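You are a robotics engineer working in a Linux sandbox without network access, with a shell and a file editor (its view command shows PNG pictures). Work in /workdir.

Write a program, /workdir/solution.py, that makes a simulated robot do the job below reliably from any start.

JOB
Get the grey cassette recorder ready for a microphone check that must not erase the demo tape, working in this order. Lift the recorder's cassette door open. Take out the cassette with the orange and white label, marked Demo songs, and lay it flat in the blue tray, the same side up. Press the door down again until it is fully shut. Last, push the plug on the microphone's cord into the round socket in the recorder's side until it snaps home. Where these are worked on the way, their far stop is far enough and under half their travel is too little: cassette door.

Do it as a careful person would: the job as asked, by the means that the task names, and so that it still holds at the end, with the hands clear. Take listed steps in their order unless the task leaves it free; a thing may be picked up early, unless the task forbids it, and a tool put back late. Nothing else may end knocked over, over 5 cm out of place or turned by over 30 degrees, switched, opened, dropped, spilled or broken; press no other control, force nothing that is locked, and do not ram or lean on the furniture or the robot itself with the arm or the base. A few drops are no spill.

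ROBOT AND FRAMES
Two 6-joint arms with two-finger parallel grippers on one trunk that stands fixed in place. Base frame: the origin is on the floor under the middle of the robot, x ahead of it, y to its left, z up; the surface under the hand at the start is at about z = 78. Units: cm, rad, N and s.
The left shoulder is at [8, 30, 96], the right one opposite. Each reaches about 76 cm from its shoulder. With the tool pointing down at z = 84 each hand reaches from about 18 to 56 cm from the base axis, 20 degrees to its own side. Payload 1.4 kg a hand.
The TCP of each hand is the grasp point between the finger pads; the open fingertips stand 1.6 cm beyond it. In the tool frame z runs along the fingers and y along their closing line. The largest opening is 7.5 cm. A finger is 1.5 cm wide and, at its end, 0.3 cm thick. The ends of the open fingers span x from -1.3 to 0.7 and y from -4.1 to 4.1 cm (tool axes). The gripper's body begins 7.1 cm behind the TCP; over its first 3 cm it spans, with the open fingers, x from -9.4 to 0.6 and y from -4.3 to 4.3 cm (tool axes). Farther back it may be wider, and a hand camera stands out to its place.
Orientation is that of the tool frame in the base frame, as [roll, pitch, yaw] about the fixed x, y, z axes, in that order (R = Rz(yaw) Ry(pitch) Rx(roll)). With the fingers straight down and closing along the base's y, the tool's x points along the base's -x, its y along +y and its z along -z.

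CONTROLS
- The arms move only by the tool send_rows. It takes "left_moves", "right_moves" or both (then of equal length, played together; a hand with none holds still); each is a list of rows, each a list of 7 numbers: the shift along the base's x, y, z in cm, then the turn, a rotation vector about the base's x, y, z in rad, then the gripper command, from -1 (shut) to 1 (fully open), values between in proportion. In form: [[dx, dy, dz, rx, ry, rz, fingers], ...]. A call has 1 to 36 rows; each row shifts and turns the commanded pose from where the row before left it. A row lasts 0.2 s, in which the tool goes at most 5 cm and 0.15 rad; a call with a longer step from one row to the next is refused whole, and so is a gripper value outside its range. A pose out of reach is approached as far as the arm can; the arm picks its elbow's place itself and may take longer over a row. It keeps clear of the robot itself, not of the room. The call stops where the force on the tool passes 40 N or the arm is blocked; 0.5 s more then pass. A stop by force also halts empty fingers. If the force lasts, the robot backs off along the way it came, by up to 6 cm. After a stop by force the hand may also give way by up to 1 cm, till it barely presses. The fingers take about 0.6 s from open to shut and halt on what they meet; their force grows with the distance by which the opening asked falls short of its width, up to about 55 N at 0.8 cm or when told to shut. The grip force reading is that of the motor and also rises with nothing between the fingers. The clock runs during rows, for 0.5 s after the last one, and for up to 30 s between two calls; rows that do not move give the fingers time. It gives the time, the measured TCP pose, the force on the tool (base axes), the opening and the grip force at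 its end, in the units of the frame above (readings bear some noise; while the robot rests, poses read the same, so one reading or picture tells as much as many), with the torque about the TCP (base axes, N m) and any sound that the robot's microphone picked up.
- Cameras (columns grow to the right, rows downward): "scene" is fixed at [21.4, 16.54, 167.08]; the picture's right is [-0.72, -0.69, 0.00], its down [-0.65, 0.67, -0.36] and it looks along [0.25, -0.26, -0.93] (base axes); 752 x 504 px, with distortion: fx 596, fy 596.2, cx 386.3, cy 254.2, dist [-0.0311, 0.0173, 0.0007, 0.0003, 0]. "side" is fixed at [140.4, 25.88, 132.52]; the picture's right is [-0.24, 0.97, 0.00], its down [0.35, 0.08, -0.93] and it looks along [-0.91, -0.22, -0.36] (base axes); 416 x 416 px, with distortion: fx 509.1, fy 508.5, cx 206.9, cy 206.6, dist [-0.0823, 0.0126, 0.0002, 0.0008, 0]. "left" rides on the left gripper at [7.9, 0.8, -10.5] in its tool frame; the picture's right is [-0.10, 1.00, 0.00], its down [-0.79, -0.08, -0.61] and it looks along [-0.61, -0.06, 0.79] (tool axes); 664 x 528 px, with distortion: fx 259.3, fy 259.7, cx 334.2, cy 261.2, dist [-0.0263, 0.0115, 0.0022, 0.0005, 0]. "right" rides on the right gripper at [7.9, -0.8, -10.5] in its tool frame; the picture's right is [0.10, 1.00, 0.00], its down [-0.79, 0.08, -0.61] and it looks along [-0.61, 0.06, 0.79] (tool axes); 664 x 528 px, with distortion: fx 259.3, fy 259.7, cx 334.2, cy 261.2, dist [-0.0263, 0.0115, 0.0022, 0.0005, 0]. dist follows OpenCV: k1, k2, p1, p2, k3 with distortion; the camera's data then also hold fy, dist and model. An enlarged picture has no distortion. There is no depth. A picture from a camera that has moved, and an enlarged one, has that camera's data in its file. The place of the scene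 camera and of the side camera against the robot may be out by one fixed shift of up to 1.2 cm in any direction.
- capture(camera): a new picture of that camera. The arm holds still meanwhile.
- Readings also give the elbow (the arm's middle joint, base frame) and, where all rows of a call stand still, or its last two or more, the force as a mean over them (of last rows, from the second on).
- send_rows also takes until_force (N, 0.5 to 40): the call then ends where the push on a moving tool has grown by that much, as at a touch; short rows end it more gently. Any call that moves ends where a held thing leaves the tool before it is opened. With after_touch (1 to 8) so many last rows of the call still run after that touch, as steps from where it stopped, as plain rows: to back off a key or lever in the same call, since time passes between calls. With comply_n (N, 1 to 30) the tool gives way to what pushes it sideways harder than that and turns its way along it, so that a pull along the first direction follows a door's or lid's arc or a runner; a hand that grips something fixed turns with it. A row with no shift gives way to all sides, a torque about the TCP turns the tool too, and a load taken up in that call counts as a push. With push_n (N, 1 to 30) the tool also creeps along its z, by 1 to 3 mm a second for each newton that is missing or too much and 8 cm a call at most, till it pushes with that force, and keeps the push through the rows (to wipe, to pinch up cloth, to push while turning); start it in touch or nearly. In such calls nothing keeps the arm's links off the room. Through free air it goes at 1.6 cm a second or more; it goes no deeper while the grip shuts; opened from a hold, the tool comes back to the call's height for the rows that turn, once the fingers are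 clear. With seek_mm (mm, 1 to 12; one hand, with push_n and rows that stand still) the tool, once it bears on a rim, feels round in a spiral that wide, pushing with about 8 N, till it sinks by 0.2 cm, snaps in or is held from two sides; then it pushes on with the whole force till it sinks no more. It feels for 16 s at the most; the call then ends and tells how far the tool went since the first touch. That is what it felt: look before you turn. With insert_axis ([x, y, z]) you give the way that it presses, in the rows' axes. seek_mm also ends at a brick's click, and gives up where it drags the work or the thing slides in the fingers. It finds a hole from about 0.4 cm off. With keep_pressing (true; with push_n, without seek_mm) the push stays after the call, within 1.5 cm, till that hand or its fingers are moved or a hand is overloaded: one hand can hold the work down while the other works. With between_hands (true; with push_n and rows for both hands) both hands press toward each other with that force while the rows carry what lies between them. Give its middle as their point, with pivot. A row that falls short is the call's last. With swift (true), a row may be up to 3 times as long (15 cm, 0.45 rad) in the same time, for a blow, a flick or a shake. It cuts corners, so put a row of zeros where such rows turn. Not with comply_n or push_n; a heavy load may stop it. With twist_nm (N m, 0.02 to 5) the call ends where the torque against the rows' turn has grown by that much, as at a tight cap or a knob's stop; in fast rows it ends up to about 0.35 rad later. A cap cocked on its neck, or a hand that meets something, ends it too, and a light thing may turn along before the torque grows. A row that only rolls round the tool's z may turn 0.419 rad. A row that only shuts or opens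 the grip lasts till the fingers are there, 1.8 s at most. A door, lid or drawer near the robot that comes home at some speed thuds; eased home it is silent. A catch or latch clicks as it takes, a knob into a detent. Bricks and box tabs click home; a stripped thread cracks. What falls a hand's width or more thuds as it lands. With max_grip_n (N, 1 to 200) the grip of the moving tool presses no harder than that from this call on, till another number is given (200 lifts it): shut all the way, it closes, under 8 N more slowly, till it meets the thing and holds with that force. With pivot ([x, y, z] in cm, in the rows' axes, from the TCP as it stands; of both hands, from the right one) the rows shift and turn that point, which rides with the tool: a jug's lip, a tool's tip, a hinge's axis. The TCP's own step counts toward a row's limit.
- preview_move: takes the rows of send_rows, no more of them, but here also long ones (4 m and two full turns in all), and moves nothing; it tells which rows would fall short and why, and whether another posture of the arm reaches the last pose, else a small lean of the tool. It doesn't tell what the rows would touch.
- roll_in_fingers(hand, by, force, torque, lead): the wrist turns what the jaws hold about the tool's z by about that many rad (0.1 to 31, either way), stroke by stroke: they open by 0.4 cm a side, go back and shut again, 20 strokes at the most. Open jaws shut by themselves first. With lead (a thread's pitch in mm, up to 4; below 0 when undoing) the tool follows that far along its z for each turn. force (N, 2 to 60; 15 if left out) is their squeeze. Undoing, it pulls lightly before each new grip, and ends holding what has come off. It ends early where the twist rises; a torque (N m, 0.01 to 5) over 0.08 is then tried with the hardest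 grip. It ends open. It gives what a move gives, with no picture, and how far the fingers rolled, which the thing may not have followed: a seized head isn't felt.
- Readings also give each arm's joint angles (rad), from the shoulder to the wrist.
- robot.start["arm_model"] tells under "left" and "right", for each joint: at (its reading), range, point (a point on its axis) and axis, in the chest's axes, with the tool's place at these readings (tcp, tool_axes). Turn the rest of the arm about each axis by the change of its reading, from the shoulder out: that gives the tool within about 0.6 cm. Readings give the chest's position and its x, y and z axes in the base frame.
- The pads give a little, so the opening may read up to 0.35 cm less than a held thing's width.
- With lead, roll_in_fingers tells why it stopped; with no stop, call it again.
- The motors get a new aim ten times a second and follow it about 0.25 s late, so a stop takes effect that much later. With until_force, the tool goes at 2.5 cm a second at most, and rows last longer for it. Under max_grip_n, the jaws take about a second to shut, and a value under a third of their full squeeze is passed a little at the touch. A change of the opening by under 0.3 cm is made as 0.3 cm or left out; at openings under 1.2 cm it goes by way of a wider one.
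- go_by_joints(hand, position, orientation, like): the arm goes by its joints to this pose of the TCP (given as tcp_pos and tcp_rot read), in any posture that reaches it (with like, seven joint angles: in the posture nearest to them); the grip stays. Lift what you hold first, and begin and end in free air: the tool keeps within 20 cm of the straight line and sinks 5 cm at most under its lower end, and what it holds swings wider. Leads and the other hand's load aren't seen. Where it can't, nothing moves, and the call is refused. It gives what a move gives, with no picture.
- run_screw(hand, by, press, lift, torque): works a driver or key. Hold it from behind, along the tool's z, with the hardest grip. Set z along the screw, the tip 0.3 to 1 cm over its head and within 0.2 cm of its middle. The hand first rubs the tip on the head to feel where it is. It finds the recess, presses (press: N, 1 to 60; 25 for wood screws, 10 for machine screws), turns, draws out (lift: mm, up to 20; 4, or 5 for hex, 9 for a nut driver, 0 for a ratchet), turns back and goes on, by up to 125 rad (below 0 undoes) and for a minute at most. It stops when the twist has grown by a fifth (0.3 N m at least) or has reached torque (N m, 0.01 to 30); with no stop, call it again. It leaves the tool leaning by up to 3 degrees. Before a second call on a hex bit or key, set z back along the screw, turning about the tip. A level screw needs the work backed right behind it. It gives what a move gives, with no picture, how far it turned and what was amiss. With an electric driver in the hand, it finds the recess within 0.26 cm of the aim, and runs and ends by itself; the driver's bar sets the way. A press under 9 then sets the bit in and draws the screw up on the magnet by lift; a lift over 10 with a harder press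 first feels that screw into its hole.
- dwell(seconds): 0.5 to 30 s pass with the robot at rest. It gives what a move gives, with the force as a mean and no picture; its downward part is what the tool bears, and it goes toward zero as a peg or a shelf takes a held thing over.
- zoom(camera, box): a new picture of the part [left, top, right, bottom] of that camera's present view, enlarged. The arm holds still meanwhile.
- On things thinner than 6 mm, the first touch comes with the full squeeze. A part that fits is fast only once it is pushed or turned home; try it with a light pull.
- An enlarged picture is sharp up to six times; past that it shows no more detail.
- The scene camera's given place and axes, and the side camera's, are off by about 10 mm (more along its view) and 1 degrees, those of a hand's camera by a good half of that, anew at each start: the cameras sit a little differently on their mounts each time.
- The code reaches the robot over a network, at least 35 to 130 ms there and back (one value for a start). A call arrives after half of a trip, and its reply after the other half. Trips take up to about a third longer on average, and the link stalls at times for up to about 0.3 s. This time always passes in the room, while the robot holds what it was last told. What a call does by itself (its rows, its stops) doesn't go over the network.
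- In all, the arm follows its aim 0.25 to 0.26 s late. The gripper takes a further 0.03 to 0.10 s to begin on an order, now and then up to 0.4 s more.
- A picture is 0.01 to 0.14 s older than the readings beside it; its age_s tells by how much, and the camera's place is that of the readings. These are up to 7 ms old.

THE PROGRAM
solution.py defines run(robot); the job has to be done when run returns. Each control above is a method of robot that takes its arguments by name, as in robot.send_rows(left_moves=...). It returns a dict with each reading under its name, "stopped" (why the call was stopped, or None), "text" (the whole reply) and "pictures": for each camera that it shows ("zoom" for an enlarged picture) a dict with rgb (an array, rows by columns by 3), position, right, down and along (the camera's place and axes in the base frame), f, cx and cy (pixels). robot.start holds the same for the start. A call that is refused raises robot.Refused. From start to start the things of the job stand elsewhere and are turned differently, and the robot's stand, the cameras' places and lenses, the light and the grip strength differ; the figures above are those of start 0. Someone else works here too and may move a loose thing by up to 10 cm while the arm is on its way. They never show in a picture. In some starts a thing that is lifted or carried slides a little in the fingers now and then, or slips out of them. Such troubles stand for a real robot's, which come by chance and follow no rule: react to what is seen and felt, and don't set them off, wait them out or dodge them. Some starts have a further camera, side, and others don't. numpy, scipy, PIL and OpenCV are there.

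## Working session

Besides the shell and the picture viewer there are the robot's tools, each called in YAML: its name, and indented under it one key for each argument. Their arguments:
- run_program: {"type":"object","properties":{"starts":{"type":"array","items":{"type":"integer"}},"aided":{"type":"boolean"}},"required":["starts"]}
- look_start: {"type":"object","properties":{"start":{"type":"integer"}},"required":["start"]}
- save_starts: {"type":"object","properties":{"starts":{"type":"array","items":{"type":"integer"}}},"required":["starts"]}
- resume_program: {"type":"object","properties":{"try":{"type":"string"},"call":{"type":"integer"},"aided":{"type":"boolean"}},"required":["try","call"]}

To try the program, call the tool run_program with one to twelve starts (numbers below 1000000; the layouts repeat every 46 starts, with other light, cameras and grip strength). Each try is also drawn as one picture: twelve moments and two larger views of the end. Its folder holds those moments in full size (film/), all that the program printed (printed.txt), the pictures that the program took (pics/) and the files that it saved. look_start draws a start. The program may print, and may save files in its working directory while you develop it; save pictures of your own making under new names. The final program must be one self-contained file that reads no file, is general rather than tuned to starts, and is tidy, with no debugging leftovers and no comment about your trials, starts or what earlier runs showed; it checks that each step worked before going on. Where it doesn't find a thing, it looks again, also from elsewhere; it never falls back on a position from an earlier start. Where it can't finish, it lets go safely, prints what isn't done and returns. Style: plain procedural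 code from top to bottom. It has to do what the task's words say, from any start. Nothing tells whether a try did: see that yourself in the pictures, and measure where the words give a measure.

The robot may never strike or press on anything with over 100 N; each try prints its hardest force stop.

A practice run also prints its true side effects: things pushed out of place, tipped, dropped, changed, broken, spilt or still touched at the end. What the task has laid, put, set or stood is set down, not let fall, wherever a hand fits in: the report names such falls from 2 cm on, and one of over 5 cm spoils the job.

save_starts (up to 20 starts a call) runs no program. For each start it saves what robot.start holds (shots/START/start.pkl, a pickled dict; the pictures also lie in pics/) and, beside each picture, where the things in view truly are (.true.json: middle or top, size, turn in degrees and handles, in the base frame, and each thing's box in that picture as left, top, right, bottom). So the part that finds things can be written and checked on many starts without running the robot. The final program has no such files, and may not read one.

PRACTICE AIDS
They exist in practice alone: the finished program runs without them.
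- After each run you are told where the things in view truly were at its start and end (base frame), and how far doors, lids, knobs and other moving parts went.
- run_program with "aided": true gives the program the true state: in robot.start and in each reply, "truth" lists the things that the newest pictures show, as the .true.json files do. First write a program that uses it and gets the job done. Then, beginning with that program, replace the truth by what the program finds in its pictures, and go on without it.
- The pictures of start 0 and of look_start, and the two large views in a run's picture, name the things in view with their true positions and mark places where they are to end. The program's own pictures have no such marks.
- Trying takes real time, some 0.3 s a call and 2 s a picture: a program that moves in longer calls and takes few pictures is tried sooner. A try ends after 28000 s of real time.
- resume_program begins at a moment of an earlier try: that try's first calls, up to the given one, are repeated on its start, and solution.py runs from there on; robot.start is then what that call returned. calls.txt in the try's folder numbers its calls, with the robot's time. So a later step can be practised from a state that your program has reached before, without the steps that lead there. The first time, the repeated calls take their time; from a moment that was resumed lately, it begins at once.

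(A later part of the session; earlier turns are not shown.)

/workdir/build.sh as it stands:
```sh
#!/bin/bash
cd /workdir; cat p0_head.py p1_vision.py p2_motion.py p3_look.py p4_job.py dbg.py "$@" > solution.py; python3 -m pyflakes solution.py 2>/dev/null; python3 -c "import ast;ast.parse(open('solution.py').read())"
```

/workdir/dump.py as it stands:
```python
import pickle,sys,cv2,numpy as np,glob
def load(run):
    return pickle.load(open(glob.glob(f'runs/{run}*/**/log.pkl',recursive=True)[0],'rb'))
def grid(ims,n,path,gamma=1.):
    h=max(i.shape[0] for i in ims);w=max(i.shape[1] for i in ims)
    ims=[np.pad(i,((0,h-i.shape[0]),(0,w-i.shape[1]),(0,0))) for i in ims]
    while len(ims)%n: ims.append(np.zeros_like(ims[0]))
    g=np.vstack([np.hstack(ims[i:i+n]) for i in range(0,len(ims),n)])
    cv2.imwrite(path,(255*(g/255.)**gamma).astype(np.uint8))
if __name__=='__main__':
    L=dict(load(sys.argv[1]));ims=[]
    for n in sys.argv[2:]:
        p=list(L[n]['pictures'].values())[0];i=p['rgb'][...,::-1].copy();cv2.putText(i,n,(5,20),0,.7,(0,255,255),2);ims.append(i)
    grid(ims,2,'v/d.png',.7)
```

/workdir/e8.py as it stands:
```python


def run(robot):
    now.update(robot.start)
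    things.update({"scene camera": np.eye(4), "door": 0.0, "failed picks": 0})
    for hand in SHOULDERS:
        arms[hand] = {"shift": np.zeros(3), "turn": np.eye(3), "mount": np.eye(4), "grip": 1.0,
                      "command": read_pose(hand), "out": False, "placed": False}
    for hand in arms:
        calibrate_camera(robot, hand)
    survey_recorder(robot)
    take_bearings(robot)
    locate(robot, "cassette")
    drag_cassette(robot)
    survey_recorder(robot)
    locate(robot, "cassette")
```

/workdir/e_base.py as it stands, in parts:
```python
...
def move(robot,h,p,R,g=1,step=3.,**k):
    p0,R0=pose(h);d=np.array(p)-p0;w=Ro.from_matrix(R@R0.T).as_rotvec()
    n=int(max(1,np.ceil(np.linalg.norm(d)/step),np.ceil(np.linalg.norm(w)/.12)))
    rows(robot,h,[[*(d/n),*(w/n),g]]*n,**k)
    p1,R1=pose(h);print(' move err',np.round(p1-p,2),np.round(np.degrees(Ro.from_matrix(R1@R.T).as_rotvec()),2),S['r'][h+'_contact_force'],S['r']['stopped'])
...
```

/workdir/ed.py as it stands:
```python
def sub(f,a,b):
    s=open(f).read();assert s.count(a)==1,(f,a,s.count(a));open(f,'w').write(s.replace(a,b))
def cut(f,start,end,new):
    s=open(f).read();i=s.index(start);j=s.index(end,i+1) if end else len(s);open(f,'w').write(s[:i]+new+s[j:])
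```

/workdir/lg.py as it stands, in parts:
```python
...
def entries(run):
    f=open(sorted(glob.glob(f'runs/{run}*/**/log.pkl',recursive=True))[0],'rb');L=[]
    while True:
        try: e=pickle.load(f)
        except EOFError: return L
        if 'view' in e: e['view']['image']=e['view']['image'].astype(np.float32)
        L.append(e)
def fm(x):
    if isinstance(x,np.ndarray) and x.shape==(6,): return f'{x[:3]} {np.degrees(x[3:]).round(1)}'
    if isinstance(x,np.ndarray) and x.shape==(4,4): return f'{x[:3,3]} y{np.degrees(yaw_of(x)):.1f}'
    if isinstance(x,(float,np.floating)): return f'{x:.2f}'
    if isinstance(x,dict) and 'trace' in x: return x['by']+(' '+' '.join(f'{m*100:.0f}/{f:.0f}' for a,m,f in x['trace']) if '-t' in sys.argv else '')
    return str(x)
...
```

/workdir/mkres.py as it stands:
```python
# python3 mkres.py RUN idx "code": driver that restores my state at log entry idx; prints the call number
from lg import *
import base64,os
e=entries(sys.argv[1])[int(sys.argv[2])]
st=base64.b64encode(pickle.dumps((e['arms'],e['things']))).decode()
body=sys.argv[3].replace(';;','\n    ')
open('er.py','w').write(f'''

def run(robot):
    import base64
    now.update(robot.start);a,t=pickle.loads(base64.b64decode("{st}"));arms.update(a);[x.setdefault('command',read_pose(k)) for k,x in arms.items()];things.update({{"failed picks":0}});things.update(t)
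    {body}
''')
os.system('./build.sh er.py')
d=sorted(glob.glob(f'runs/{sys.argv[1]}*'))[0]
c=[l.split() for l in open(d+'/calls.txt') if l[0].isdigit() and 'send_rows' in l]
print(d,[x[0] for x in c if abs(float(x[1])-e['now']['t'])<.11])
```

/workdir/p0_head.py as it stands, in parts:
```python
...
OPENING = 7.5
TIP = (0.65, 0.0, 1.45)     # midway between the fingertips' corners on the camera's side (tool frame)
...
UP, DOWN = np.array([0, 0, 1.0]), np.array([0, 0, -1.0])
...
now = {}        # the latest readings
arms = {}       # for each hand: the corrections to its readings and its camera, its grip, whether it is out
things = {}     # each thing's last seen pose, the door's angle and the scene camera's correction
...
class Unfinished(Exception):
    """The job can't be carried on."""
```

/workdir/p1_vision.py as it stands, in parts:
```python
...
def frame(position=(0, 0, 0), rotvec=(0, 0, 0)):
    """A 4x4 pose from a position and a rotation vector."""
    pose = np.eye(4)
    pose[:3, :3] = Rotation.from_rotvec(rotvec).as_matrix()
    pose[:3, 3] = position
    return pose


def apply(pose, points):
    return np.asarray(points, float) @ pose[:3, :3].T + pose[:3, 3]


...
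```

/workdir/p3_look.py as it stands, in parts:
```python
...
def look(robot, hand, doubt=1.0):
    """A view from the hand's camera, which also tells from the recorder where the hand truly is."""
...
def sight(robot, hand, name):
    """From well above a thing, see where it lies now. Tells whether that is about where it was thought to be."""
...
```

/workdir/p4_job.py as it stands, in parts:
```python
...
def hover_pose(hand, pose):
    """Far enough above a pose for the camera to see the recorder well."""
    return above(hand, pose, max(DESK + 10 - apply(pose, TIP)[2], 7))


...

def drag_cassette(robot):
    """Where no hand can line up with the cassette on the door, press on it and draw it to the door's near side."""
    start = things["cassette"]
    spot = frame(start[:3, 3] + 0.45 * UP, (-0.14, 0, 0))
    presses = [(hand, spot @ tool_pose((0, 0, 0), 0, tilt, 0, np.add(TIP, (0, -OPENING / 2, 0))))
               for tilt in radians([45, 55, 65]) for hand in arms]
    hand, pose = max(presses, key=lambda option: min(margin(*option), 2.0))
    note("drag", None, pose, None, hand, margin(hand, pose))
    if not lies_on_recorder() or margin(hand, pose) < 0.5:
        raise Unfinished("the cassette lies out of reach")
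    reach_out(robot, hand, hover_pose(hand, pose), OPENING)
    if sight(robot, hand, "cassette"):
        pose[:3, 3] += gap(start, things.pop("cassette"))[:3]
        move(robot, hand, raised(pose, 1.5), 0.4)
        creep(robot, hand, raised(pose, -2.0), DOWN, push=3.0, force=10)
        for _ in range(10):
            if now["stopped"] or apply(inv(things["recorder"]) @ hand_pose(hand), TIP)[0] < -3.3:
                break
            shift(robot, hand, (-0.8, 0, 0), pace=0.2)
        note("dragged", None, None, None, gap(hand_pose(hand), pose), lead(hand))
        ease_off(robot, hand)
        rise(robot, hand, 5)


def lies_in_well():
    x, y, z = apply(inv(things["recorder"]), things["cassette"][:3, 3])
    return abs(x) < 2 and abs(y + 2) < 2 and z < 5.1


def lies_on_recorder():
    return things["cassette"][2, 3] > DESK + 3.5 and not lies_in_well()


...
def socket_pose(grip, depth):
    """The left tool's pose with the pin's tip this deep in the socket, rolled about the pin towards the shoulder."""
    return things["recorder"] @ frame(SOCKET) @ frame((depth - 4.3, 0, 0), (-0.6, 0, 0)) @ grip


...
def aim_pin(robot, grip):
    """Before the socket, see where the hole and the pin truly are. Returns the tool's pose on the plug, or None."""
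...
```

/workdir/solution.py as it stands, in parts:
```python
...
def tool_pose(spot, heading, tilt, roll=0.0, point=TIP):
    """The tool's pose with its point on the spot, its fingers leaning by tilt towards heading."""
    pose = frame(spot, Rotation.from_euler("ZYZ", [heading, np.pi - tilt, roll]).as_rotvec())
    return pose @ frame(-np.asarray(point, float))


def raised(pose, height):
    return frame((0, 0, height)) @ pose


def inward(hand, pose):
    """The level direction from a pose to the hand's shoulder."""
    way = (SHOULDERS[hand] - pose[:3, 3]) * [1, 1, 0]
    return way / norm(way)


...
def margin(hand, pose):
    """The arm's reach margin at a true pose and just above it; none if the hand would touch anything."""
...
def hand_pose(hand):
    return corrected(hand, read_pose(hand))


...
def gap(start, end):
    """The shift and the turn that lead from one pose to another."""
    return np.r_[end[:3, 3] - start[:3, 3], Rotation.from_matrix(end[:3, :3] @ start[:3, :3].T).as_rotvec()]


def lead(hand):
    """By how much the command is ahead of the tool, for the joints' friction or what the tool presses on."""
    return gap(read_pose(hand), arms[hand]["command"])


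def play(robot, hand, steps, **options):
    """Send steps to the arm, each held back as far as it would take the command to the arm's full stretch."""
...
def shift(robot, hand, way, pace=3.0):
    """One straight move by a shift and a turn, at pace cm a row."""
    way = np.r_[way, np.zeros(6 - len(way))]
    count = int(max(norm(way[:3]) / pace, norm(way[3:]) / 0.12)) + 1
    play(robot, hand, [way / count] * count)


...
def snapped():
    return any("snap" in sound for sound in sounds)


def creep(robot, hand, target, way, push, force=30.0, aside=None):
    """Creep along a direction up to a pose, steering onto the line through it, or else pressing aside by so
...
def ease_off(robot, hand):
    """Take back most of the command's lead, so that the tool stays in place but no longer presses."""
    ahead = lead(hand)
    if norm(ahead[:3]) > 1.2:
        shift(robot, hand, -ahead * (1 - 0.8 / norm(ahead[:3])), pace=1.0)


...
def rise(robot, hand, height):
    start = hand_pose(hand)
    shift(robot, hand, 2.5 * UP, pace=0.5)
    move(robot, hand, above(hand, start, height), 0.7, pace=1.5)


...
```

run_program:
  starts: [23,24]

```text
start 23: the program ran to its end; ended at 72 s after 54 calls; force stops 0; side effects: none; picture: runs/057_start23/film.png
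truly, at the start (base frame, cm): cassette door middle [69.0, 2.6, 83.8], turned to -0.0 degrees (shut 0.0, open 100.0); cassette tape middle [67.3, 3.0, 84.5], turned -80.0 degrees; blue battery tray middle [54.6, -24.9, 78.7], turned 111.0 degrees; microphone plug middle [52.2, 5.1, 78.6], turned -100.0 degrees; recorder microphone socket middle [61.5, 2.0, 80.4], turned -90.0 degrees; microphone cord middle [50.6, 24.4, 79.0]; microphone middle [63.6, 47.8, 79.9], turned 145.0 degrees; recorder record button middle [63.9, -5.6, 83.2], slid to -0.0 (shut 0.0, open 0.3); metronome catch middle [73.4, 43.4, 81.5], slid to 1.59 (shut 0.0, open 1.6); recorder play button middle [67.3, -5.6, 83.2], slid to -0.0 (shut 0.0, open 0.3); tempo weight middle [75.4, 41.7, 92.2], slid to 4.0 (shut 0.0, open 8.5); usb stick middle [75.6, -37.5, 78.4], turned 90.0 degrees; recorder mains cord middle [75.9, 19.1, 81.5]; metronome pendulum middle [75.3, 44.8, 82.1], turned to 16.8 degrees (shut -36.0, open 36.0); usb stick middle [75.6, -41.0, 78.4], turned 90.0 degrees; cassette recorder middle [69.0, 5.0, 80.5], turned 0.0 degrees
truly, at the end (base frame, cm): cassette door middle [69.0, 2.6, 83.8], turned to -0.0 degrees (shut 0.0, open 100.0); cassette tape middle [67.3, 3.0, 84.5], turned -80.0 degrees; blue battery tray middle [54.6, -24.9, 78.7], turned 111.0 degrees; microphone plug middle [52.2, 5.1, 78.6], turned -100.0 degrees; recorder microphone socket middle [61.5, 2.0, 80.4], turned -90.0 degrees; microphone cord middle [50.6, 24.4, 79.0]; microphone middle [63.6, 47.8, 79.9], turned 145.0 degrees; recorder record button middle [63.9, -5.6, 83.2], slid to -0.0 (shut 0.0, open 0.3); tempo weight middle [75.4, 41.7, 92.2], slid to 4.0 (shut 0.0, open 8.5); metronome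 catch middle [73.4, 43.4, 81.5], slid to 1.59 (shut 0.0, open 1.6); recorder play button middle [67.3, -5.6, 83.2], slid to -0.0 (shut 0.0, open 0.3); metronome pendulum middle [75.3, 44.8, 82.1], turned to 16.8 degrees (shut -36.0, open 36.0); usb stick middle [75.6, -37.5, 78.4], turned 90.0 degrees; usb stick middle [75.6, -41.0, 78.4], turned 90.0 degrees; recorder rewind button middle [70.7, -5.6, 83.2], slid to -0.0 (shut 0.0, open 0.3); rechargeable battery middle [79.0, -32.0, 78.7], turned -180.0 degrees
truly, parts that move: cassette door turns from 0 (shut) to 100 (open) degrees: -0 at the start, -0 to -0 on the way, -0 at the end; recorder record button slides from 0 (shut) to 3 (open) mm: -0 at the start, -0 to -0 on the way, -0 at the end; metronome catch slides from 0 (shut) to 16 (open) mm: 15.9 at the start, 15.9 to 15.9 on the way, 15.9 at the end; recorder play button slides from 0 (shut) to 3 (open) mm: -0 at the start, -0 to -0 on the way, -0 at the end; tempo weight slides from 0 (shut) to 85 (open) mm: 40 at the start, 40 to 40 on the way, 40 at the end; metronome pendulum turns from -36 (shut) to 36 (open) degrees: 16.8 at the start, 16.8 to 16.8 on the way, 16.8 at the end; recorder rewind button slides from 0 (shut) to 3 (open) mm: -0 at the start, -0 to -0 on the way, -0 at the end; recorder volume knob turns from 0 (shut) to 270 (open) degrees: 135 at the start, 135 to 135 on the way, 135 at the end

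start 24: the program ran to its end; ended at 72 s after 58 calls; force stops 0; side effects: none; picture: runs/057_start24/film.png
truly, at the start (base frame, cm): cassette door middle [59.0, 12.6, 83.8], turned to -0.0 degrees (shut 0.0, open 100.0); cassette tape middle [61.8, 12.8, 84.5], turned -88.0 degrees; blue battery tray middle [53.2, -20.6, 78.7], turned 117.0 degrees; microphone plug middle [42.2, 15.1, 78.6], turned -100.0 degrees; recorder microphone socket middle [51.5, 12.0, 80.4], turned -90.0 degrees; microphone cord middle [40.6, 34.4, 79.0]; cassette recorder middle [59.0, 15.0, 80.5], turned 0.0 degrees; recorder mains cord middle [65.9, 29.1, 81.5]; usb stick middle [65.6, -31.0, 78.4], turned 90.0 degrees; usb stick middle [65.6, -27.5, 78.4], turned 90.0 degrees; recorder record button middle [53.9, 4.4, 83.2], slid to -0.0 (shut 0.0, open 0.3); recorder play button middle [57.3, 4.4, 83.2], slid to -0.0 (shut 0.0, open 0.3); rechargeable battery middle [69.0, -22.0, 78.7], turned -180.0 degrees; rechargeable battery middle [69.0, -18.0, 78.7], turned -180.0 degrees; recorder rewind button middle [60.7, 4.4, 83.2], slid to -0.0 (shut 0.0, open 0.3); tempo weight middle [65.4, 51.7, 92.2], slid to 4.0 (shut 0.0, open 8.5)
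truly, at the end (base frame, cm): cassette door middle [59.0, 12.6, 83.8], turned to -0.0 degrees (shut 0.0, open 100.0); cassette tape middle [61.8, 12.8, 84.5], turned -88.0 degrees; blue battery tray middle [53.2, -20.6, 78.7], turned 117.0 degrees; microphone plug middle [42.2, 15.1, 78.6], turned -100.0 degrees; recorder microphone socket middle [51.5, 12.0, 80.4], turned -90.0 degrees; microphone cord middle [40.6, 34.4, 79.0]; cassette recorder middle [59.0, 15.0, 80.5], turned 0.0 degrees; usb stick middle [65.6, -31.0, 78.4], turned 90.0 degrees; recorder mains cord middle [65.9, 29.1, 81.5]; usb stick middle [65.6, -27.5, 78.4], turned 90.0 degrees; microphone middle [53.6, 57.8, 79.9], turned 145.0 degrees; tempo weight middle [65.4, 51.7, 92.2], slid to 4.0 (shut 0.0, open 8.5); recorder record button middle [53.9, 4.4, 83.2], slid to -0.0 (shut 0.0, open 0.3); metronome catch middle [63.4, 53.4, 81.5], slid to 1.59 (shut 0.0, open 1.6); recorder play button middle [57.3, 4.4, 83.2], slid to -0.0 (shut 0.0, open 0.3); metronome pendulum middle [65.3, 54.8, 82.1], turned to 16.8 degrees (shut -36.0, open 36.0)
truly, parts that move: cassette door turns from 0 (shut) to 100 (open) degrees: -0 at the start, -0 to -0 on the way, -0 at the end; recorder record button slides from 0 (shut) to 3 (open) mm: -0 at the start, -0 to -0 on the way, -0 at the end; recorder play button slides from 0 (shut) to 3 (open) mm: -0 at the start, -0 to -0 on the way, -0 at the end; recorder rewind button slides from 0 (shut) to 3 (open) mm: -0 at the start, -0 to -0 on the way, -0 at the end; tempo weight slides from 0 (shut) to 85 (open) mm: 40 at the start, 40 to 40 on the way, 40 at the end; recorder volume knob turns from 0 (shut) to 270 (open) degrees: 135 at the start, 135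 to 135 on the way, 135 at the end; recorder stop button slides from 0 (shut) to 3 (open) mm: -0 at the start, -0 to -0 on the way, -0 at the end; metronome catch slides from 0 (shut) to 16 (open) mm: 15.9 at the start, 15.9 to 15.9 on the way, 15.9 at the end
```

```bash
cd /workdir && python3 - <<'E'
from ed import *
cut('p4_job.py','def drag_cassette','def lies_in_well','''def drag_cassette(robot):
    """Where no hand can line up with the cassette on the door, hook shut fingers
    over its far side and draw it to the near side of the door."""
    start, hooks = things["cassette"], []
    spot = apply(start, (0, 4.1 * np.sign(start[0, 1]), 0.1))
    for tilt, roll, hand in product(radians([45, 50, 55, 60, 65, 70]), (0, 0.4, -0.4, 0.8, -0.8), arms):
        back = inward(hand, frame(spot))
        hooks.append((hand, tool_pose(spot, np.arctan2(-back[1], -back[0]), tilt, roll)))
    hand, pose = max(hooks, key=lambda option: min(margin(*option), 1.0))
    note("drag", None, pose, None, hand, margin(hand, pose), np.degrees(np.arccos(-pose[2, 2])), pose[2, 1])
    if not lies_on_recorder() or margin(hand, pose) < 0:
        raise Unfinished("the cassette lies out of reach")
    reach_out(robot, hand, hover_pose(hand, pose), OPENING)
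    if sight(robot, hand, "cassette"):
        pose = things.pop("cassette") @ inv(start) @ pose
        arms[hand]["grip"] = -1.0
        move(robot, hand, raised(pose, 2.0), 0.4)
        creep(robot, hand, raised(pose, -0.3), DOWN, push=1.5)
        for _ in range(12):
            if now["stopped"] or apply(inv(things["recorder"]) @ hand_pose(hand), TIP)[0] < 0.6:
                break
            shift(robot, hand, (-0.8, 0, 0), pace=0.2)
        note("dragged", None, None, None, gap(hand_pose(hand), pose), lead(hand))
        ease_off(robot, hand)
        rise(robot, hand, 5)


''')
E
./build.sh e8.py; cat > t38.py <<'E'
from dev import *
def reach_out(*a): raise KeyError
def note(tag,v,p,s,hand,m,t,r):
    global row
    row+=f' {hand[0]}{t:.0f}/{r:.1f}/{m:.1f}'
for r in ((69,5),(64,10)):
    things['recorder']=frame((r[0],r[1],78))
    for dx in (-1.5,0,1.5,2.8):
        row=''
        for yaw in (65,85,105):
            things['cassette']=frame((r[0]+dx,r[1]-2.2,84.45),(0,0,radians(yaw)))
            try: drag_cassette(None)
            except (KeyError,Unfinished): pass
        print(r,dx,row)
E
python3 t38.py
```

```text
(69, 5) -1.5 
(69, 5) 0 
(69, 5) 1.5 
(69, 5) 2.8 
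(64, 10) -1.5 
(64, 10) 0 
(64, 10) 1.5 
(64, 10) 2.8 
```

run_program:
  starts: [23,24]

```text
start 23: the program ran to its end; ended at 78 s after 59 calls; force stops 0; side effects: none; picture: runs/058_start23/film.png
truly, at the start (base frame, cm): cassette door middle [69.0, 2.6, 83.8], turned to -0.0 degrees (shut 0.0, open 100.0); cassette tape middle [67.3, 3.0, 84.5], turned -80.0 degrees; blue battery tray middle [54.6, -24.9, 78.7], turned 111.0 degrees; microphone plug middle [52.2, 5.1, 78.6], turned -100.0 degrees; recorder microphone socket middle [61.5, 2.0, 80.4], turned -90.0 degrees; microphone cord middle [50.6, 24.4, 79.0]; microphone middle [63.6, 47.8, 79.9], turned 145.0 degrees; recorder record button middle [63.9, -5.6, 83.2], slid to -0.0 (shut 0.0, open 0.3); metronome catch middle [73.4, 43.4, 81.5], slid to 1.59 (shut 0.0, open 1.6); recorder play button middle [67.3, -5.6, 83.2], slid to -0.0 (shut 0.0, open 0.3); tempo weight middle [75.4, 41.7, 92.2], slid to 4.0 (shut 0.0, open 8.5); usb stick middle [75.6, -37.5, 78.4], turned 90.0 degrees; recorder mains cord middle [75.9, 19.1, 81.5]; metronome pendulum middle [75.3, 44.8, 82.1], turned to 16.8 degrees (shut -36.0, open 36.0); usb stick middle [75.6, -41.0, 78.4], turned 90.0 degrees; cassette recorder middle [69.0, 5.0, 80.5], turned 0.0 degrees
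truly, at the end (base frame, cm): cassette door middle [69.0, 2.6, 83.8], turned to -0.0 degrees (shut 0.0, open 100.0); cassette tape middle [64.3, 3.3, 84.5], turned -76.0 degrees; blue battery tray middle [54.6, -24.9, 78.7], turned 111.0 degrees; microphone plug middle [52.2, 5.1, 78.6], turned -100.0 degrees; recorder microphone socket middle [61.5, 2.0, 80.4], turned -90.0 degrees; microphone cord middle [50.6, 24.4, 79.0]; microphone middle [63.6, 47.8, 79.9], turned 145.0 degrees; recorder record button middle [63.9, -5.6, 83.2], slid to -0.0 (shut 0.0, open 0.3); tempo weight middle [75.4, 41.7, 92.2], slid to 4.0 (shut 0.0, open 8.5); metronome catch middle [73.4, 43.4, 81.5], slid to 1.59 (shut 0.0, open 1.6); recorder play button middle [67.3, -5.6, 83.2], slid to -0.0 (shut 0.0, open 0.3); metronome pendulum middle [75.3, 44.8, 82.1], turned to 16.8 degrees (shut -36.0, open 36.0); usb stick middle [75.6, -37.5, 78.4], turned 90.0 degrees; usb stick middle [75.6, -41.0, 78.4], turned 90.0 degrees; recorder rewind button middle [70.7, -5.6, 83.2], slid to -0.0 (shut 0.0, open 0.3); rechargeable battery middle [79.0, -32.0, 78.7], turned -180.0 degrees
truly, parts that move: cassette door turns from 0 (shut) to 100 (open) degrees: -0 at the start, -0 to -0 on the way, -0 at the end; recorder record button slides from 0 (shut) to 3 (open) mm: -0 at the start, -0 to -0 on the way, -0 at the end; metronome catch slides from 0 (shut) to 16 (open) mm: 15.9 at the start, 15.9 to 15.9 on the way, 15.9 at the end; recorder play button slides from 0 (shut) to 3 (open) mm: -0 at the start, -0 to -0 on the way, -0 at the end; tempo weight slides from 0 (shut) to 85 (open) mm: 40 at the start, 40 to 40 on the way, 40 at the end; metronome pendulum turns from -36 (shut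) to 36 (open) degrees: 16.8 at the start, 16.8 to 16.8 on the way, 16.8 at the end; recorder rewind button slides from 0 (shut) to 3 (open) mm: -0 at the start, -0 to -0 on the way, -0 at the end; recorder volume knob turns from 0 (shut) to 270 (open) degrees: 135 at the start, 135 to 135 on the way, 135 at the end

start 24: the program ran to its end; ended at 70 s after 52 calls; force stops 0; side effects: none; picture: runs/058_start24/film.png
truly, at the start (base frame, cm): cassette door middle [59.0, 12.6, 83.8], turned to -0.0 degrees (shut 0.0, open 100.0); cassette tape middle [61.8, 12.8, 84.5], turned -88.0 degrees; blue battery tray middle [53.2, -20.6, 78.7], turned 117.0 degrees; microphone plug middle [42.2, 15.1, 78.6], turned -100.0 degrees; recorder microphone socket middle [51.5, 12.0, 80.4], turned -90.0 degrees; microphone cord middle [40.6, 34.4, 79.0]; cassette recorder middle [59.0, 15.0, 80.5], turned 0.0 degrees; recorder mains cord middle [65.9, 29.1, 81.5]; usb stick middle [65.6, -31.0, 78.4], turned 90.0 degrees; usb stick middle [65.6, -27.5, 78.4], turned 90.0 degrees; recorder record button middle [53.9, 4.4, 83.2], slid to -0.0 (shut 0.0, open 0.3); recorder play button middle [57.3, 4.4, 83.2], slid to -0.0 (shut 0.0, open 0.3); rechargeable battery middle [69.0, -22.0, 78.7], turned -180.0 degrees; rechargeable battery middle [69.0, -18.0, 78.7], turned -180.0 degrees; recorder rewind button middle [60.7, 4.4, 83.2], slid to -0.0 (shut 0.0, open 0.3); tempo weight middle [65.4, 51.7, 92.2], slid to 4.0 (shut 0.0, open 8.5)
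truly, at the end (base frame, cm): cassette door middle [59.0, 12.6, 83.8], turned to -0.0 degrees (shut 0.0, open 100.0); cassette tape middle [54.4, 12.7, 84.5], turned -81.0 degrees; blue battery tray middle [53.2, -20.6, 78.7], turned 117.0 degrees; microphone plug middle [42.2, 15.1, 78.6], turned -100.0 degrees; recorder microphone socket middle [51.5, 12.0, 80.4], turned -90.0 degrees; microphone cord middle [40.6, 34.4, 79.0]; cassette recorder middle [59.0, 15.0, 80.5], turned 0.0 degrees; recorder mains cord middle [65.9, 29.1, 81.5]; usb stick middle [65.6, -31.0, 78.4], turned 90.0 degrees; usb stick middle [65.6, -27.5, 78.4], turned 90.0 degrees; microphone middle [53.6, 57.8, 79.9], turned 145.0 degrees; tempo weight middle [65.4, 51.7, 92.2], slid to 4.0 (shut 0.0, open 8.5); recorder record button middle [53.9, 4.4, 83.2], slid to -0.0 (shut 0.0, open 0.3); metronome catch middle [63.4, 53.4, 81.5], slid to 1.59 (shut 0.0, open 1.6); recorder play button middle [57.3, 4.4, 83.2], slid to -0.0 (shut 0.0, open 0.3); metronome pendulum middle [65.3, 54.8, 82.1], turned to 16.8 degrees (shut -36.0, open 36.0)
truly, parts that move: cassette door turns from 0 (shut) to 100 (open) degrees: -0 at the start, -0 to -0 on the way, -0 at the end; recorder record button slides from 0 (shut) to 3 (open) mm: -0 at the start, -0 to -0 on the way, -0 at the end; recorder play button slides from 0 (shut) to 3 (open) mm: -0 at the start, -0 to -0 on the way, -0 at the end; recorder rewind button slides from 0 (shut) to 3 (open) mm: -0 at the start, -0 to -0 on the way, -0 at the end; tempo weight slides from 0 (shut) to 85 (open) mm: 40 at the start, 40 to 40 on the way, 40 at the end; recorder volume knob turns from 0 (shut) to 270 (open) degrees: 135 at the start, 135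 to 135 on the way, 135 at the end; recorder stop button slides from 0 (shut) to 3 (open) mm: -0 at the start, -0 to -0 on the way, -0 at the end; metronome catch slides from 0 (shut) to 16 (open) mm: 15.9 at the start, 15.9 to 15.9 on the way, 15.9 at the end
```

```bash
cd /workdir && sed -i 's/TIP)\[0\] < 0.6:/TIP)[0] < 0.9:/' p4_job.py && sed -i 's/^for r in ((69/import dev;dev.note=note;dev.reach_out=reach_out\nfor r in ((69/' t38.py && python3 t38.py; python3 lg.py 058_start23 6:12 -t -f | cut -c1-260
```

```text
(69, 5) -1.5  l60/0.0/1.1 l60/0.0/1.3 l55/0.6/1.1
(69, 5) 0  l65/0.0/1.4 l65/-0.0/1.6 l60/0.6/1.4
(69, 5) 1.5  l70/-0.4/1.6 l70/-0.4/1.8 l65/-0.4/1.1
(69, 5) 2.8  l65/-0.7/-0.4 l65/-0.7/-0.3 l65/-0.7/0.4
(64, 10) -1.5  l45/0.0/1.6 l45/0.0/1.8 l45/-0.0/2.3
(64, 10) 0  l45/0.5/1.5 l45/0.5/1.6 l45/0.3/1.3
(64, 10) 1.5  l50/-0.0/1.0 l50/-0.0/1.1 l50/-0.0/1.7
(64, 10) 2.8  l55/-0.0/1.8 l50/0.5/1.0 l50/0.5/1.6
6 t24.5 drag  [69.37 -0.17 85.86] y94.0 left 1.69 55.00 0.59 l:7.49[-1.4, 0.0, 0.2] r:7.49[5.8, 0.2, 0.8] 
7 t30.3 look left [68.44  1.19 78.25] y0.5 0.56 [-0.21 -0.07 -0.24] [ 0.3  0.4 -0.6] l:7.49[-13.8, 6.2, -1.8] r:7.49[2.3, 1.1, -0.3] 
8 t30.3 cassette left [66.42 -0.84 84.49] y-80.6 0.76 l:7.49[-13.8, 6.2, -1.8] r:7.49[2.3, 1.1, -0.3] 
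9 t53.7 creep  [-0.2   0.08 -0.01] [0.2 0.8 0.1] [-1.23  0.39 -2.55] [ 1.5  4.1 -0. ] drag_cassette/run -5/-0 34/-0 16/-1 44/-0 24/-0 -1/1 -10/1 3/0 35/0 -3/1 6/0 18/2 18/0 0/2 9/2 -2/2 3/2 5/2 6/3 -2/3 6/2 l:0.00[-5.8, 3.2, 1.5] r:7.49[0.8, 0.0, -0.4] 
10 t60.4 dragged  [ 2.53 -0.2   0.26] [ 0.   1.5 -0. ] [-1.7   0.11 -2.58] [ 1.3  4.7 -0.1] l:0.00[8.6, -2.8, 1.6] r:7.49[0.9, 0.2, 0.7] 
11 t69.4 recorder scene [68.08  1.16 78.04] y-0.2 0.70 l:0.00[-6.4, -1.1, -1.3] r:7.49[0.4, 0.1, 0.2] 
```

```bash
cd /workdir && sed -i 's/if not lies_on_recorder() or margin(hand, pose) < 0:/if not lies_on_recorder() or margin(hand, pose) < -0.8:/' p4_job.py && cat >> dbg.py <<'E'


def true_plug(robot, tag=""):
    T = {t["name"]: t for t in robot.capture(camera="left")["truth"]["things"]} if 0 else None
    r = robot.capture(camera="left")["truth"]
    T = {t["name"]: t for t in (r["things"] if isinstance(r, dict) else r)}
    p = T.get("microphone plug", {})
    print(tag, p.get("centre"), p.get("yaw"), p.get("tilt"), p.get("foot_top_z"), "F", np.round(now["left_contact_force"]), "L", lead("left")[:3].round(1), "snap" * snapped(), now["stopped"] or "")


def study(robot, raise_by, aside, steps=12):
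    grip = tool_pose((-0.3, 0, -0.42), 0, radians(35))
    look(robot, "left", 0.6)
    aimed = aim_pin(robot, grip)
    true_plug(robot, "aim %s" % np.degrees(gap(np.eye(4), grip @ inv(aimed))[3:]).round(1))
    g = frame((2.4, 0, 0), (0, -radians(raise_by), 0)) @ frame((-2.4, 0, 0)) @ aimed
    axes = things["recorder"][:3, :3]
    line = frame(axes @ (0, 0, 0.05))
    move(robot, "left", line @ socket_pose(g, -0.5), 0.3, pace=1.0)
    creep(robot, "left", line @ socket_pose(g, 2.0), axes[:, 0], push=1.0); true_plug(robot, "free")
    creep(robot, "left", line @ socket_pose(g, 4.8), axes[:, 0], push=1.0); true_plug(robot, "stall")
    shift(robot, "left", axes @ (0.6, 0, -1.8), pace=0.4); true_plug(robot, "nudge")
    shift(robot, "left", 1.4 * UP, pace=0.5); true_plug(robot, "up")
    target = hand_pose("left")
    for k in range(steps):
        if snapped() or now["stopped"]: break
        rest = gap(hand_pose("left"), target)
        play(robot, "left", [np.r_[0.3 * axes[:, 0] + aside, 0.4 * rest[3:].clip(-0.05, 0.05)]])
        if k % 2 or snapped(): true_plug(robot, "%d %s" % (k, gap(target, hand_pose("left"))[:3].round(2)))
E
python3 mkres.py 050_start25 73 "study(robot,3,np.array([0,.1,0]))"
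```

```text
runs/050_start25 ['271']
```

resume_program:
  try: "050_start25"
  call: 271
  aided: true

```text
start 25: the program ran to its end; ended at 292 s after 31 calls; force stops 0; side effects: mic plug is still touched; recorder lid is still touched; picture: runs/059_start25/film.png
truly, at the start (base frame, cm): cassette door middle [59.0, 7.6, 83.8], turned to -0.0 degrees (shut 0.0, open 100.0); cassette tape middle [58.9, 6.9, 84.5], turned 169.0 degrees; blue battery tray middle [62.7, -9.7, 78.7], turned 165.0 degrees; microphone plug middle [42.2, 10.1, 78.6], turned -100.0 degrees; recorder microphone socket middle [51.5, 7.0, 80.4], turned -90.0 degrees; microphone cord middle [40.6, 29.4, 79.0]; recorder mains cord middle [65.9, 24.1, 81.5]; usb stick middle [65.6, -32.5, 78.4], turned 90.0 degrees; usb stick middle [65.6, -36.0, 78.4], turned 90.0 degrees; cassette recorder middle [59.0, 10.0, 80.5], turned 0.0 degrees; microphone middle [53.6, 52.8, 79.9], turned 145.0 degrees; metronome catch middle [63.4, 48.4, 81.5], slid to 1.59 (shut 0.0, open 1.6); tempo weight middle [65.4, 46.7, 92.2], slid to 4.0 (shut 0.0, open 8.5); rechargeable battery middle [69.0, -27.0, 78.7], turned -180.0 degrees; rechargeable battery middle [69.0, -23.0, 78.7], turned -180.0 degrees; rechargeable battery middle [69.0, -20.0, 78.7], turned -180.0 degrees
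truly, at the end (base frame, cm): cassette door middle [59.0, 7.6, 83.8], turned to -0.0 degrees (shut 0.0, open 100.0); cassette tape middle [63.1, -10.1, 78.8], turned 165.0 degrees; blue battery tray middle [62.5, -9.9, 78.7], turned 165.0 degrees; microphone plug middle [49.4, 6.9, 80.3], turned -90.0 degrees; recorder microphone socket middle [51.5, 7.0, 80.4], turned -90.0 degrees; recorder volume knob middle [64.2, 2.0, 83.7], turned to 135.0 degrees (shut 0.0, open 270.0); recorder rewind button middle [60.7, -0.6, 83.2], slid to -0.0 (shut 0.0, open 0.3); recorder play button middle [57.3, -0.6, 83.2], slid to -0.0 (shut 0.0, open 0.3); cassette recorder middle [59.0, 10.0, 80.5], turned 0.0 degrees; recorder stop button middle [64.1, -0.6, 83.2], slid to -0.0 (shut 0.0, open 0.3); recorder record button middle [53.9, -0.6, 83.2], slid to -0.0 (shut 0.0, open 0.3); microphone cord middle [46.4, 24.9, 78.6]; recorder mains cord middle [65.9, 24.1, 81.5]; recorder mains plug middle [75.0, 20.0, 79.4], turned -180.0 degrees; rechargeable battery middle [69.0, -20.0, 78.7], turned -180.0 degrees; cassette tape middle [84.5, -9.3, 78.4], turned -84.0 degrees
truly, parts that move: cassette door turns from 0 (shut) to 100 (open) degrees: -0 at the start, -0 to 97.9 on the way, -0 at the end; metronome catch slides from 0 (shut) to 16 (open) mm: 15.9 at the start, 15.9 to 15.9 on the way, 15.9 at the end; tempo weight slides from 0 (shut) to 85 (open) mm: 40 at the start, 40 to 40 on the way, 40 at the end; recorder record button slides from 0 (shut) to 3 (open) mm: -0 at the start, -0 to -0 on the way, -0 at the end; recorder play button slides from 0 (shut) to 3 (open) mm: -0 at the start, -0 to -0 on the way, -0 at the end; recorder rewind button slides from 0 (shut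) to 3 (open) mm: -0 at the start, -0 to -0 on the way, -0 at the end; recorder volume knob turns from 0 (shut) to 270 (open) degrees: 135 at the start, 135 to 135 on the way, 135 at the end; recorder stop button slides from 0 (shut) to 3 (open) mm: -0 at the start, -0 to -0 on the way, -0 at the end
aim [ 0.  -1.1 -0. ] [44.6, 7.3, 80.5] -91.0 91 [79.7, 81.3] F [-1. -0.  3.] L [-0.1  0.1 -0.3]  
free [48.9, 7.0, 80.5] -90.0 92 [79.6, 81.3] F [-1.  1.  3.] L [ 0.1  0.2 -0.4]  
stall [49.4, 7.0, 80.3] -91.0 90 [79.5, 81.1] F [-11.   5.   6.] L [2.  0.1 0.4]  
nudge [49.4, 6.9, 80.3] -90.0 90 [79.5, 81.1] F [-21.  11.  20.] L [ 2.7  0.3 -1.1] snap 
up [49.4, 6.9, 80.3] -90.0 90 [79.5, 81.1] F [-12.   7.   8.] L [2.6 0.3 0.2] snap
```

```bash
cd /workdir && python3 mkres.py 050_start25 73 "study(robot,-1,np.array([0,.1,0]),10)"
```

```text
runs/050_start25 ['271']
```

resume_program:
  try: "050_start25"
  call: 271
  aided: true

```text
start 25: the program ran to its end; ended at 302 s after 48 calls; force stops 0; side effects: mic plug is still touched; recorder is still touched; recorder lid is still touched; picture: runs/060_start25/film.png
truly, at the start (base frame, cm): cassette door middle [59.0, 7.6, 83.8], turned to -0.0 degrees (shut 0.0, open 100.0); cassette tape middle [58.9, 6.9, 84.5], turned 169.0 degrees; blue battery tray middle [62.7, -9.7, 78.7], turned 165.0 degrees; microphone plug middle [42.2, 10.1, 78.6], turned -100.0 degrees; recorder microphone socket middle [51.5, 7.0, 80.4], turned -90.0 degrees; microphone cord middle [40.6, 29.4, 79.0]; recorder mains cord middle [65.9, 24.1, 81.5]; usb stick middle [65.6, -32.5, 78.4], turned 90.0 degrees; usb stick middle [65.6, -36.0, 78.4], turned 90.0 degrees; cassette recorder middle [59.0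, 10.0, 80.5], turned 0.0 degrees; microphone middle [53.6, 52.8, 79.9], turned 145.0 degrees; metronome catch middle [63.4, 48.4, 81.5], slid to 1.59 (shut 0.0, open 1.6); tempo weight middle [65.4, 46.7, 92.2], slid to 4.0 (shut 0.0, open 8.5); rechargeable battery middle [69.0, -27.0, 78.7], turned -180.0 degrees; rechargeable battery middle [69.0, -23.0, 78.7], turned -180.0 degrees; rechargeable battery middle [69.0, -20.0, 78.7], turned -180.0 degrees
truly, at the end (base frame, cm): cassette door middle [59.0, 7.6, 83.8], turned to -0.0 degrees (shut 0.0, open 100.0); cassette tape middle [63.1, -10.1, 78.8], turned 165.0 degrees; blue battery tray middle [62.5, -9.9, 78.7], turned 165.0 degrees; microphone plug middle [49.5, 7.1, 80.5], turned -92.0 degrees; recorder microphone socket middle [51.5, 7.0, 80.4], turned -90.0 degrees; recorder volume knob middle [64.2, 2.0, 83.7], turned to 135.0 degrees (shut 0.0, open 270.0); recorder rewind button middle [60.7, -0.6, 83.2], slid to -0.0 (shut 0.0, open 0.3); recorder play button middle [57.3, -0.6, 83.2], slid to -0.0 (shut 0.0, open 0.3); cassette recorder middle [59.0, 10.0, 80.5], turned 0.0 degrees; recorder stop button middle [64.1, -0.6, 83.2], slid to -0.0 (shut 0.0, open 0.3); recorder record button middle [53.9, -0.6, 83.2], slid to -0.0 (shut 0.0, open 0.3); microphone cord middle [46.3, 25.0, 78.8]; recorder mains cord middle [65.9, 24.1, 81.5]; recorder mains plug middle [75.0, 20.0, 79.4], turned -180.0 degrees; rechargeable battery middle [69.0, -20.0, 78.7], turned -180.0 degrees; cassette tape middle [84.5, -9.3, 78.4], turned -84.0 degrees
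truly, parts that move: cassette door turns from 0 (shut) to 100 (open) degrees: -0 at the start, -0 to -0 on the way, -0 at the end; metronome catch slides from 0 (shut) to 16 (open) mm: 15.9 at the start, 15.9 to 15.9 on the way, 15.9 at the end; tempo weight slides from 0 (shut) to 85 (open) mm: 40 at the start, 40 to 40 on the way, 40 at the end; recorder volume knob turns from 0 (shut) to 270 (open) degrees: 135 at the start, 135 to 135 on the way, 135 at the end; recorder rewind button slides from 0 (shut) to 3 (open) mm: -0 at the start, -0 to -0 on the way, -0 at the end; recorder play button slides from 0 (shut) to 3 (open) mm: -0 at the start, -0 to -0 on the way, -0 at the end; recorder stop button slides from 0 (shut) to 3 (open) mm: -0 at the start, -0 to -0 on the way, -0 at the end; recorder record button slides from 0 (shut) to 3 (open) mm: -0 at the start, -0 to -0 on the way, -0 at the end
aim [ 0.  -3.   0.3] [44.6, 7.3, 80.6] -91.0 91 [79.8, 81.4] F [-1. -0.  3.] L [-0.1  0.2 -0.4]  
free [48.8, 7.2, 80.7] -91.0 87 [79.8, 81.6] F [-6.  2.  2.] L [ 0.1  0.1 -0.3]  
stall [49.4, 7.1, 80.5] -91.0 85 [79.6, 81.4] F [-3.  2.  2.] L [2.3 0.1 1. ]  
nudge [49.4, 7.1, 80.4] -92.0 85 [79.5, 81.4] F [-17.   8.  13.] L [ 2.9  0.2 -0.4]  
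up [49.4, 7.1, 80.5] -92.0 84 [79.5, 81.4] F [-10.   5.   6.] L [2.9 0.2 0.8]  
1 [ 0.14  0.2  -0.03] [49.4, 7.1, 80.5] -91.0 83 [79.5, 81.5] F [-15.   6.   8.] L [3.4 0.2 0.8]  
3 [ 0.17  0.25 -0.08] [49.5, 7.1, 80.5] -92.0 83 [79.5, 81.5] F [-16.   6.  10.] L [3.9 0.4 0.9]  
5 [ 0.22  0.28 -0.12] [49.5, 7.1, 80.5] -92.0 83 [79.5, 81.5] F [-16.   6.   9.] L [4.5 0.6 0.9]  
7 [ 0.28  0.28 -0.23] [49.5, 7.1, 80.5] -92.0 83 [79.4, 81.5] F [-15.   7.  15.] L [5.  0.8 1. ]  
9 [ 0.32  0.32 -0.24] [49.5, 7.1, 80.5] -92.0 83 [79.4, 81.5] F [-15.   7.  14.] L [5.6 0.9 1. ]
```

```bash
cd /workdir && cat > t39.py <<'E'
from lg import *
import os
out=[]
for d in sorted(glob.glob('runs/0[2-6]*')):
    if int(d[5:8])<26 or not os.path.exists(d+'/log.pkl'): continue
    L=entries(d[5:])
    for i,e in enumerate(L):
        if e['tag']=='pin': out.append((d[5:],i,e))
print(len(out));pickle.dump(out,open('/tmp/pins.pkl','wb'))
for r,i,e in out: print(r,i,round(e['support'],2),fm(e['more'][0]),end=' | ')
E
python3 t39.py | cut -c1-4000
```

```text
36
026_start10 75 0.28 [-0.   -0.01  0.01] [-0.  -1.1 -0.6] | 026_start11 74 0.49 [-0.    0.01 -0.01] [0.  1.5 0.3] | 026_start5 76 0.35 [ 0.   -0.02  0.  ] [ 0.  -0.2 -1. ] | 026_start7 84 0.32 [-0.01 -0.02  0.01] [ 0.  -0.7 -0.7] | 026_start7 90 0.32 [-0.01 -0.01  0.01] [-0.  -1.3 -0.7] | 026_start8 76 0.36 [-0.   -0.01  0.  ] [-0.  -0.2 -0.3] | 026_start9 81 0.39 [ 0.01 -0.01  0.02] [-0.  -2.8 -0.6] | 028_start14 84 0.41 [-0.02 -0.01  0.  ] [-0.   0.3 -0.8] | 028_start15 74 0.38 [-0.01 -0.01  0.01] [ 0.  -0.6 -0.2] | 028_start16 85 0.37 [-0.01 -0.    0.  ] [ 0.  -0.1 -0.2] | 028_start17 74 0.32 [-0.   -0.01  0.02] [-0.  -1.9 -0.8] | 028_start19 140 0.28 [0.01 0.01 0.01] [ 0.  -1.   0.5] | 028_start20 130 0.49 [ 0.   -0.02  0.03] [ 0.  -4.6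 -1.3] | 028_start20 136 0.48 [ 0.   -0.02  0.04] [-0.  -4.8 -1.1] | 028_start20 154 0.31 [-0.   -0.01  0.01] [ 0.  -1.6 -0.7] | 028_start21 77 0.31 [-0.01 -0.02  0.02] [ 0.  -1.7 -0.8] | 031_start14 78 0.38 [-0.02 -0.02  0.  ] [-0.   0.2 -0.8] | 031_start18 78 0.35 [-0.01 -0.    0.  ] [-0.  -0.2  0.1] | 031_start19 89 0.31 [0.01 0.   0.01] [ 0.  -1.4  0.5] | 031_start20 129 0.35 [ 0.01 -0.    0.01] [ 0.  -1.9 -0.2] | 031_start20 137 0.39 [ 0.   -0.02  0.03] [ 0.  -3.6 -0.8] | 035_start20 24 0.34 [ 0.   -0.01  0.02] [-0.  -2.6 -0.6] | 035_start20 44 0.35 [-0.01 -0.02  0.01] [-0.   0.  -0.7] | 035_start20 64 0.43 [-0.   -0.01  0.01] [ 0.  -0.3 -0.5] | 049_start20 12 0.38 [-0.02 -0.02  0.  ] [ 0.   0.9 -1.3] | 050_start22 78 0.42 [ 0.   -0.01  0.01] [-0.  -0.8 -0.3] | 050_start24 88 0.28 [-0.01 -0.02  0.02] [-0.  -2.1 -0.9] | 050_start25 76 0.36 [ 0.02 -0.    0.02] [ 0.  -3.1  0.4] | 050_start25 84 0.27 [-0.   -0.01  0.01] [ 0.  -1.8 -0.4] | 050_start25 91 0.28 [-0.   -0.    0.01] [-0.  -2.  -0.4] | 050_start25 109 0.29 [-0.01 -0.    0.01] [-0.  -0.8 -0. ] | 050_start28 76 0.49 [ 0.01 -0.01  0.02] [-0.  -4.  -0.8] | 050_start31 100 0.31 [-0.   -0.01  0.01] [ 0.  -0.9 -0.6] | 050_start31 125 0.3 [-0.   -0.01  0.02] [-0.  -2.3 -0.6] | 059_start25 2 0.29 [-0.01 -0.    0.01] [ 0.  -1.1 -0. ] | 060_start25 2 0.37 [ 0.01 -0.    0.02] [ 0.  -3.   0.3] | 
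```

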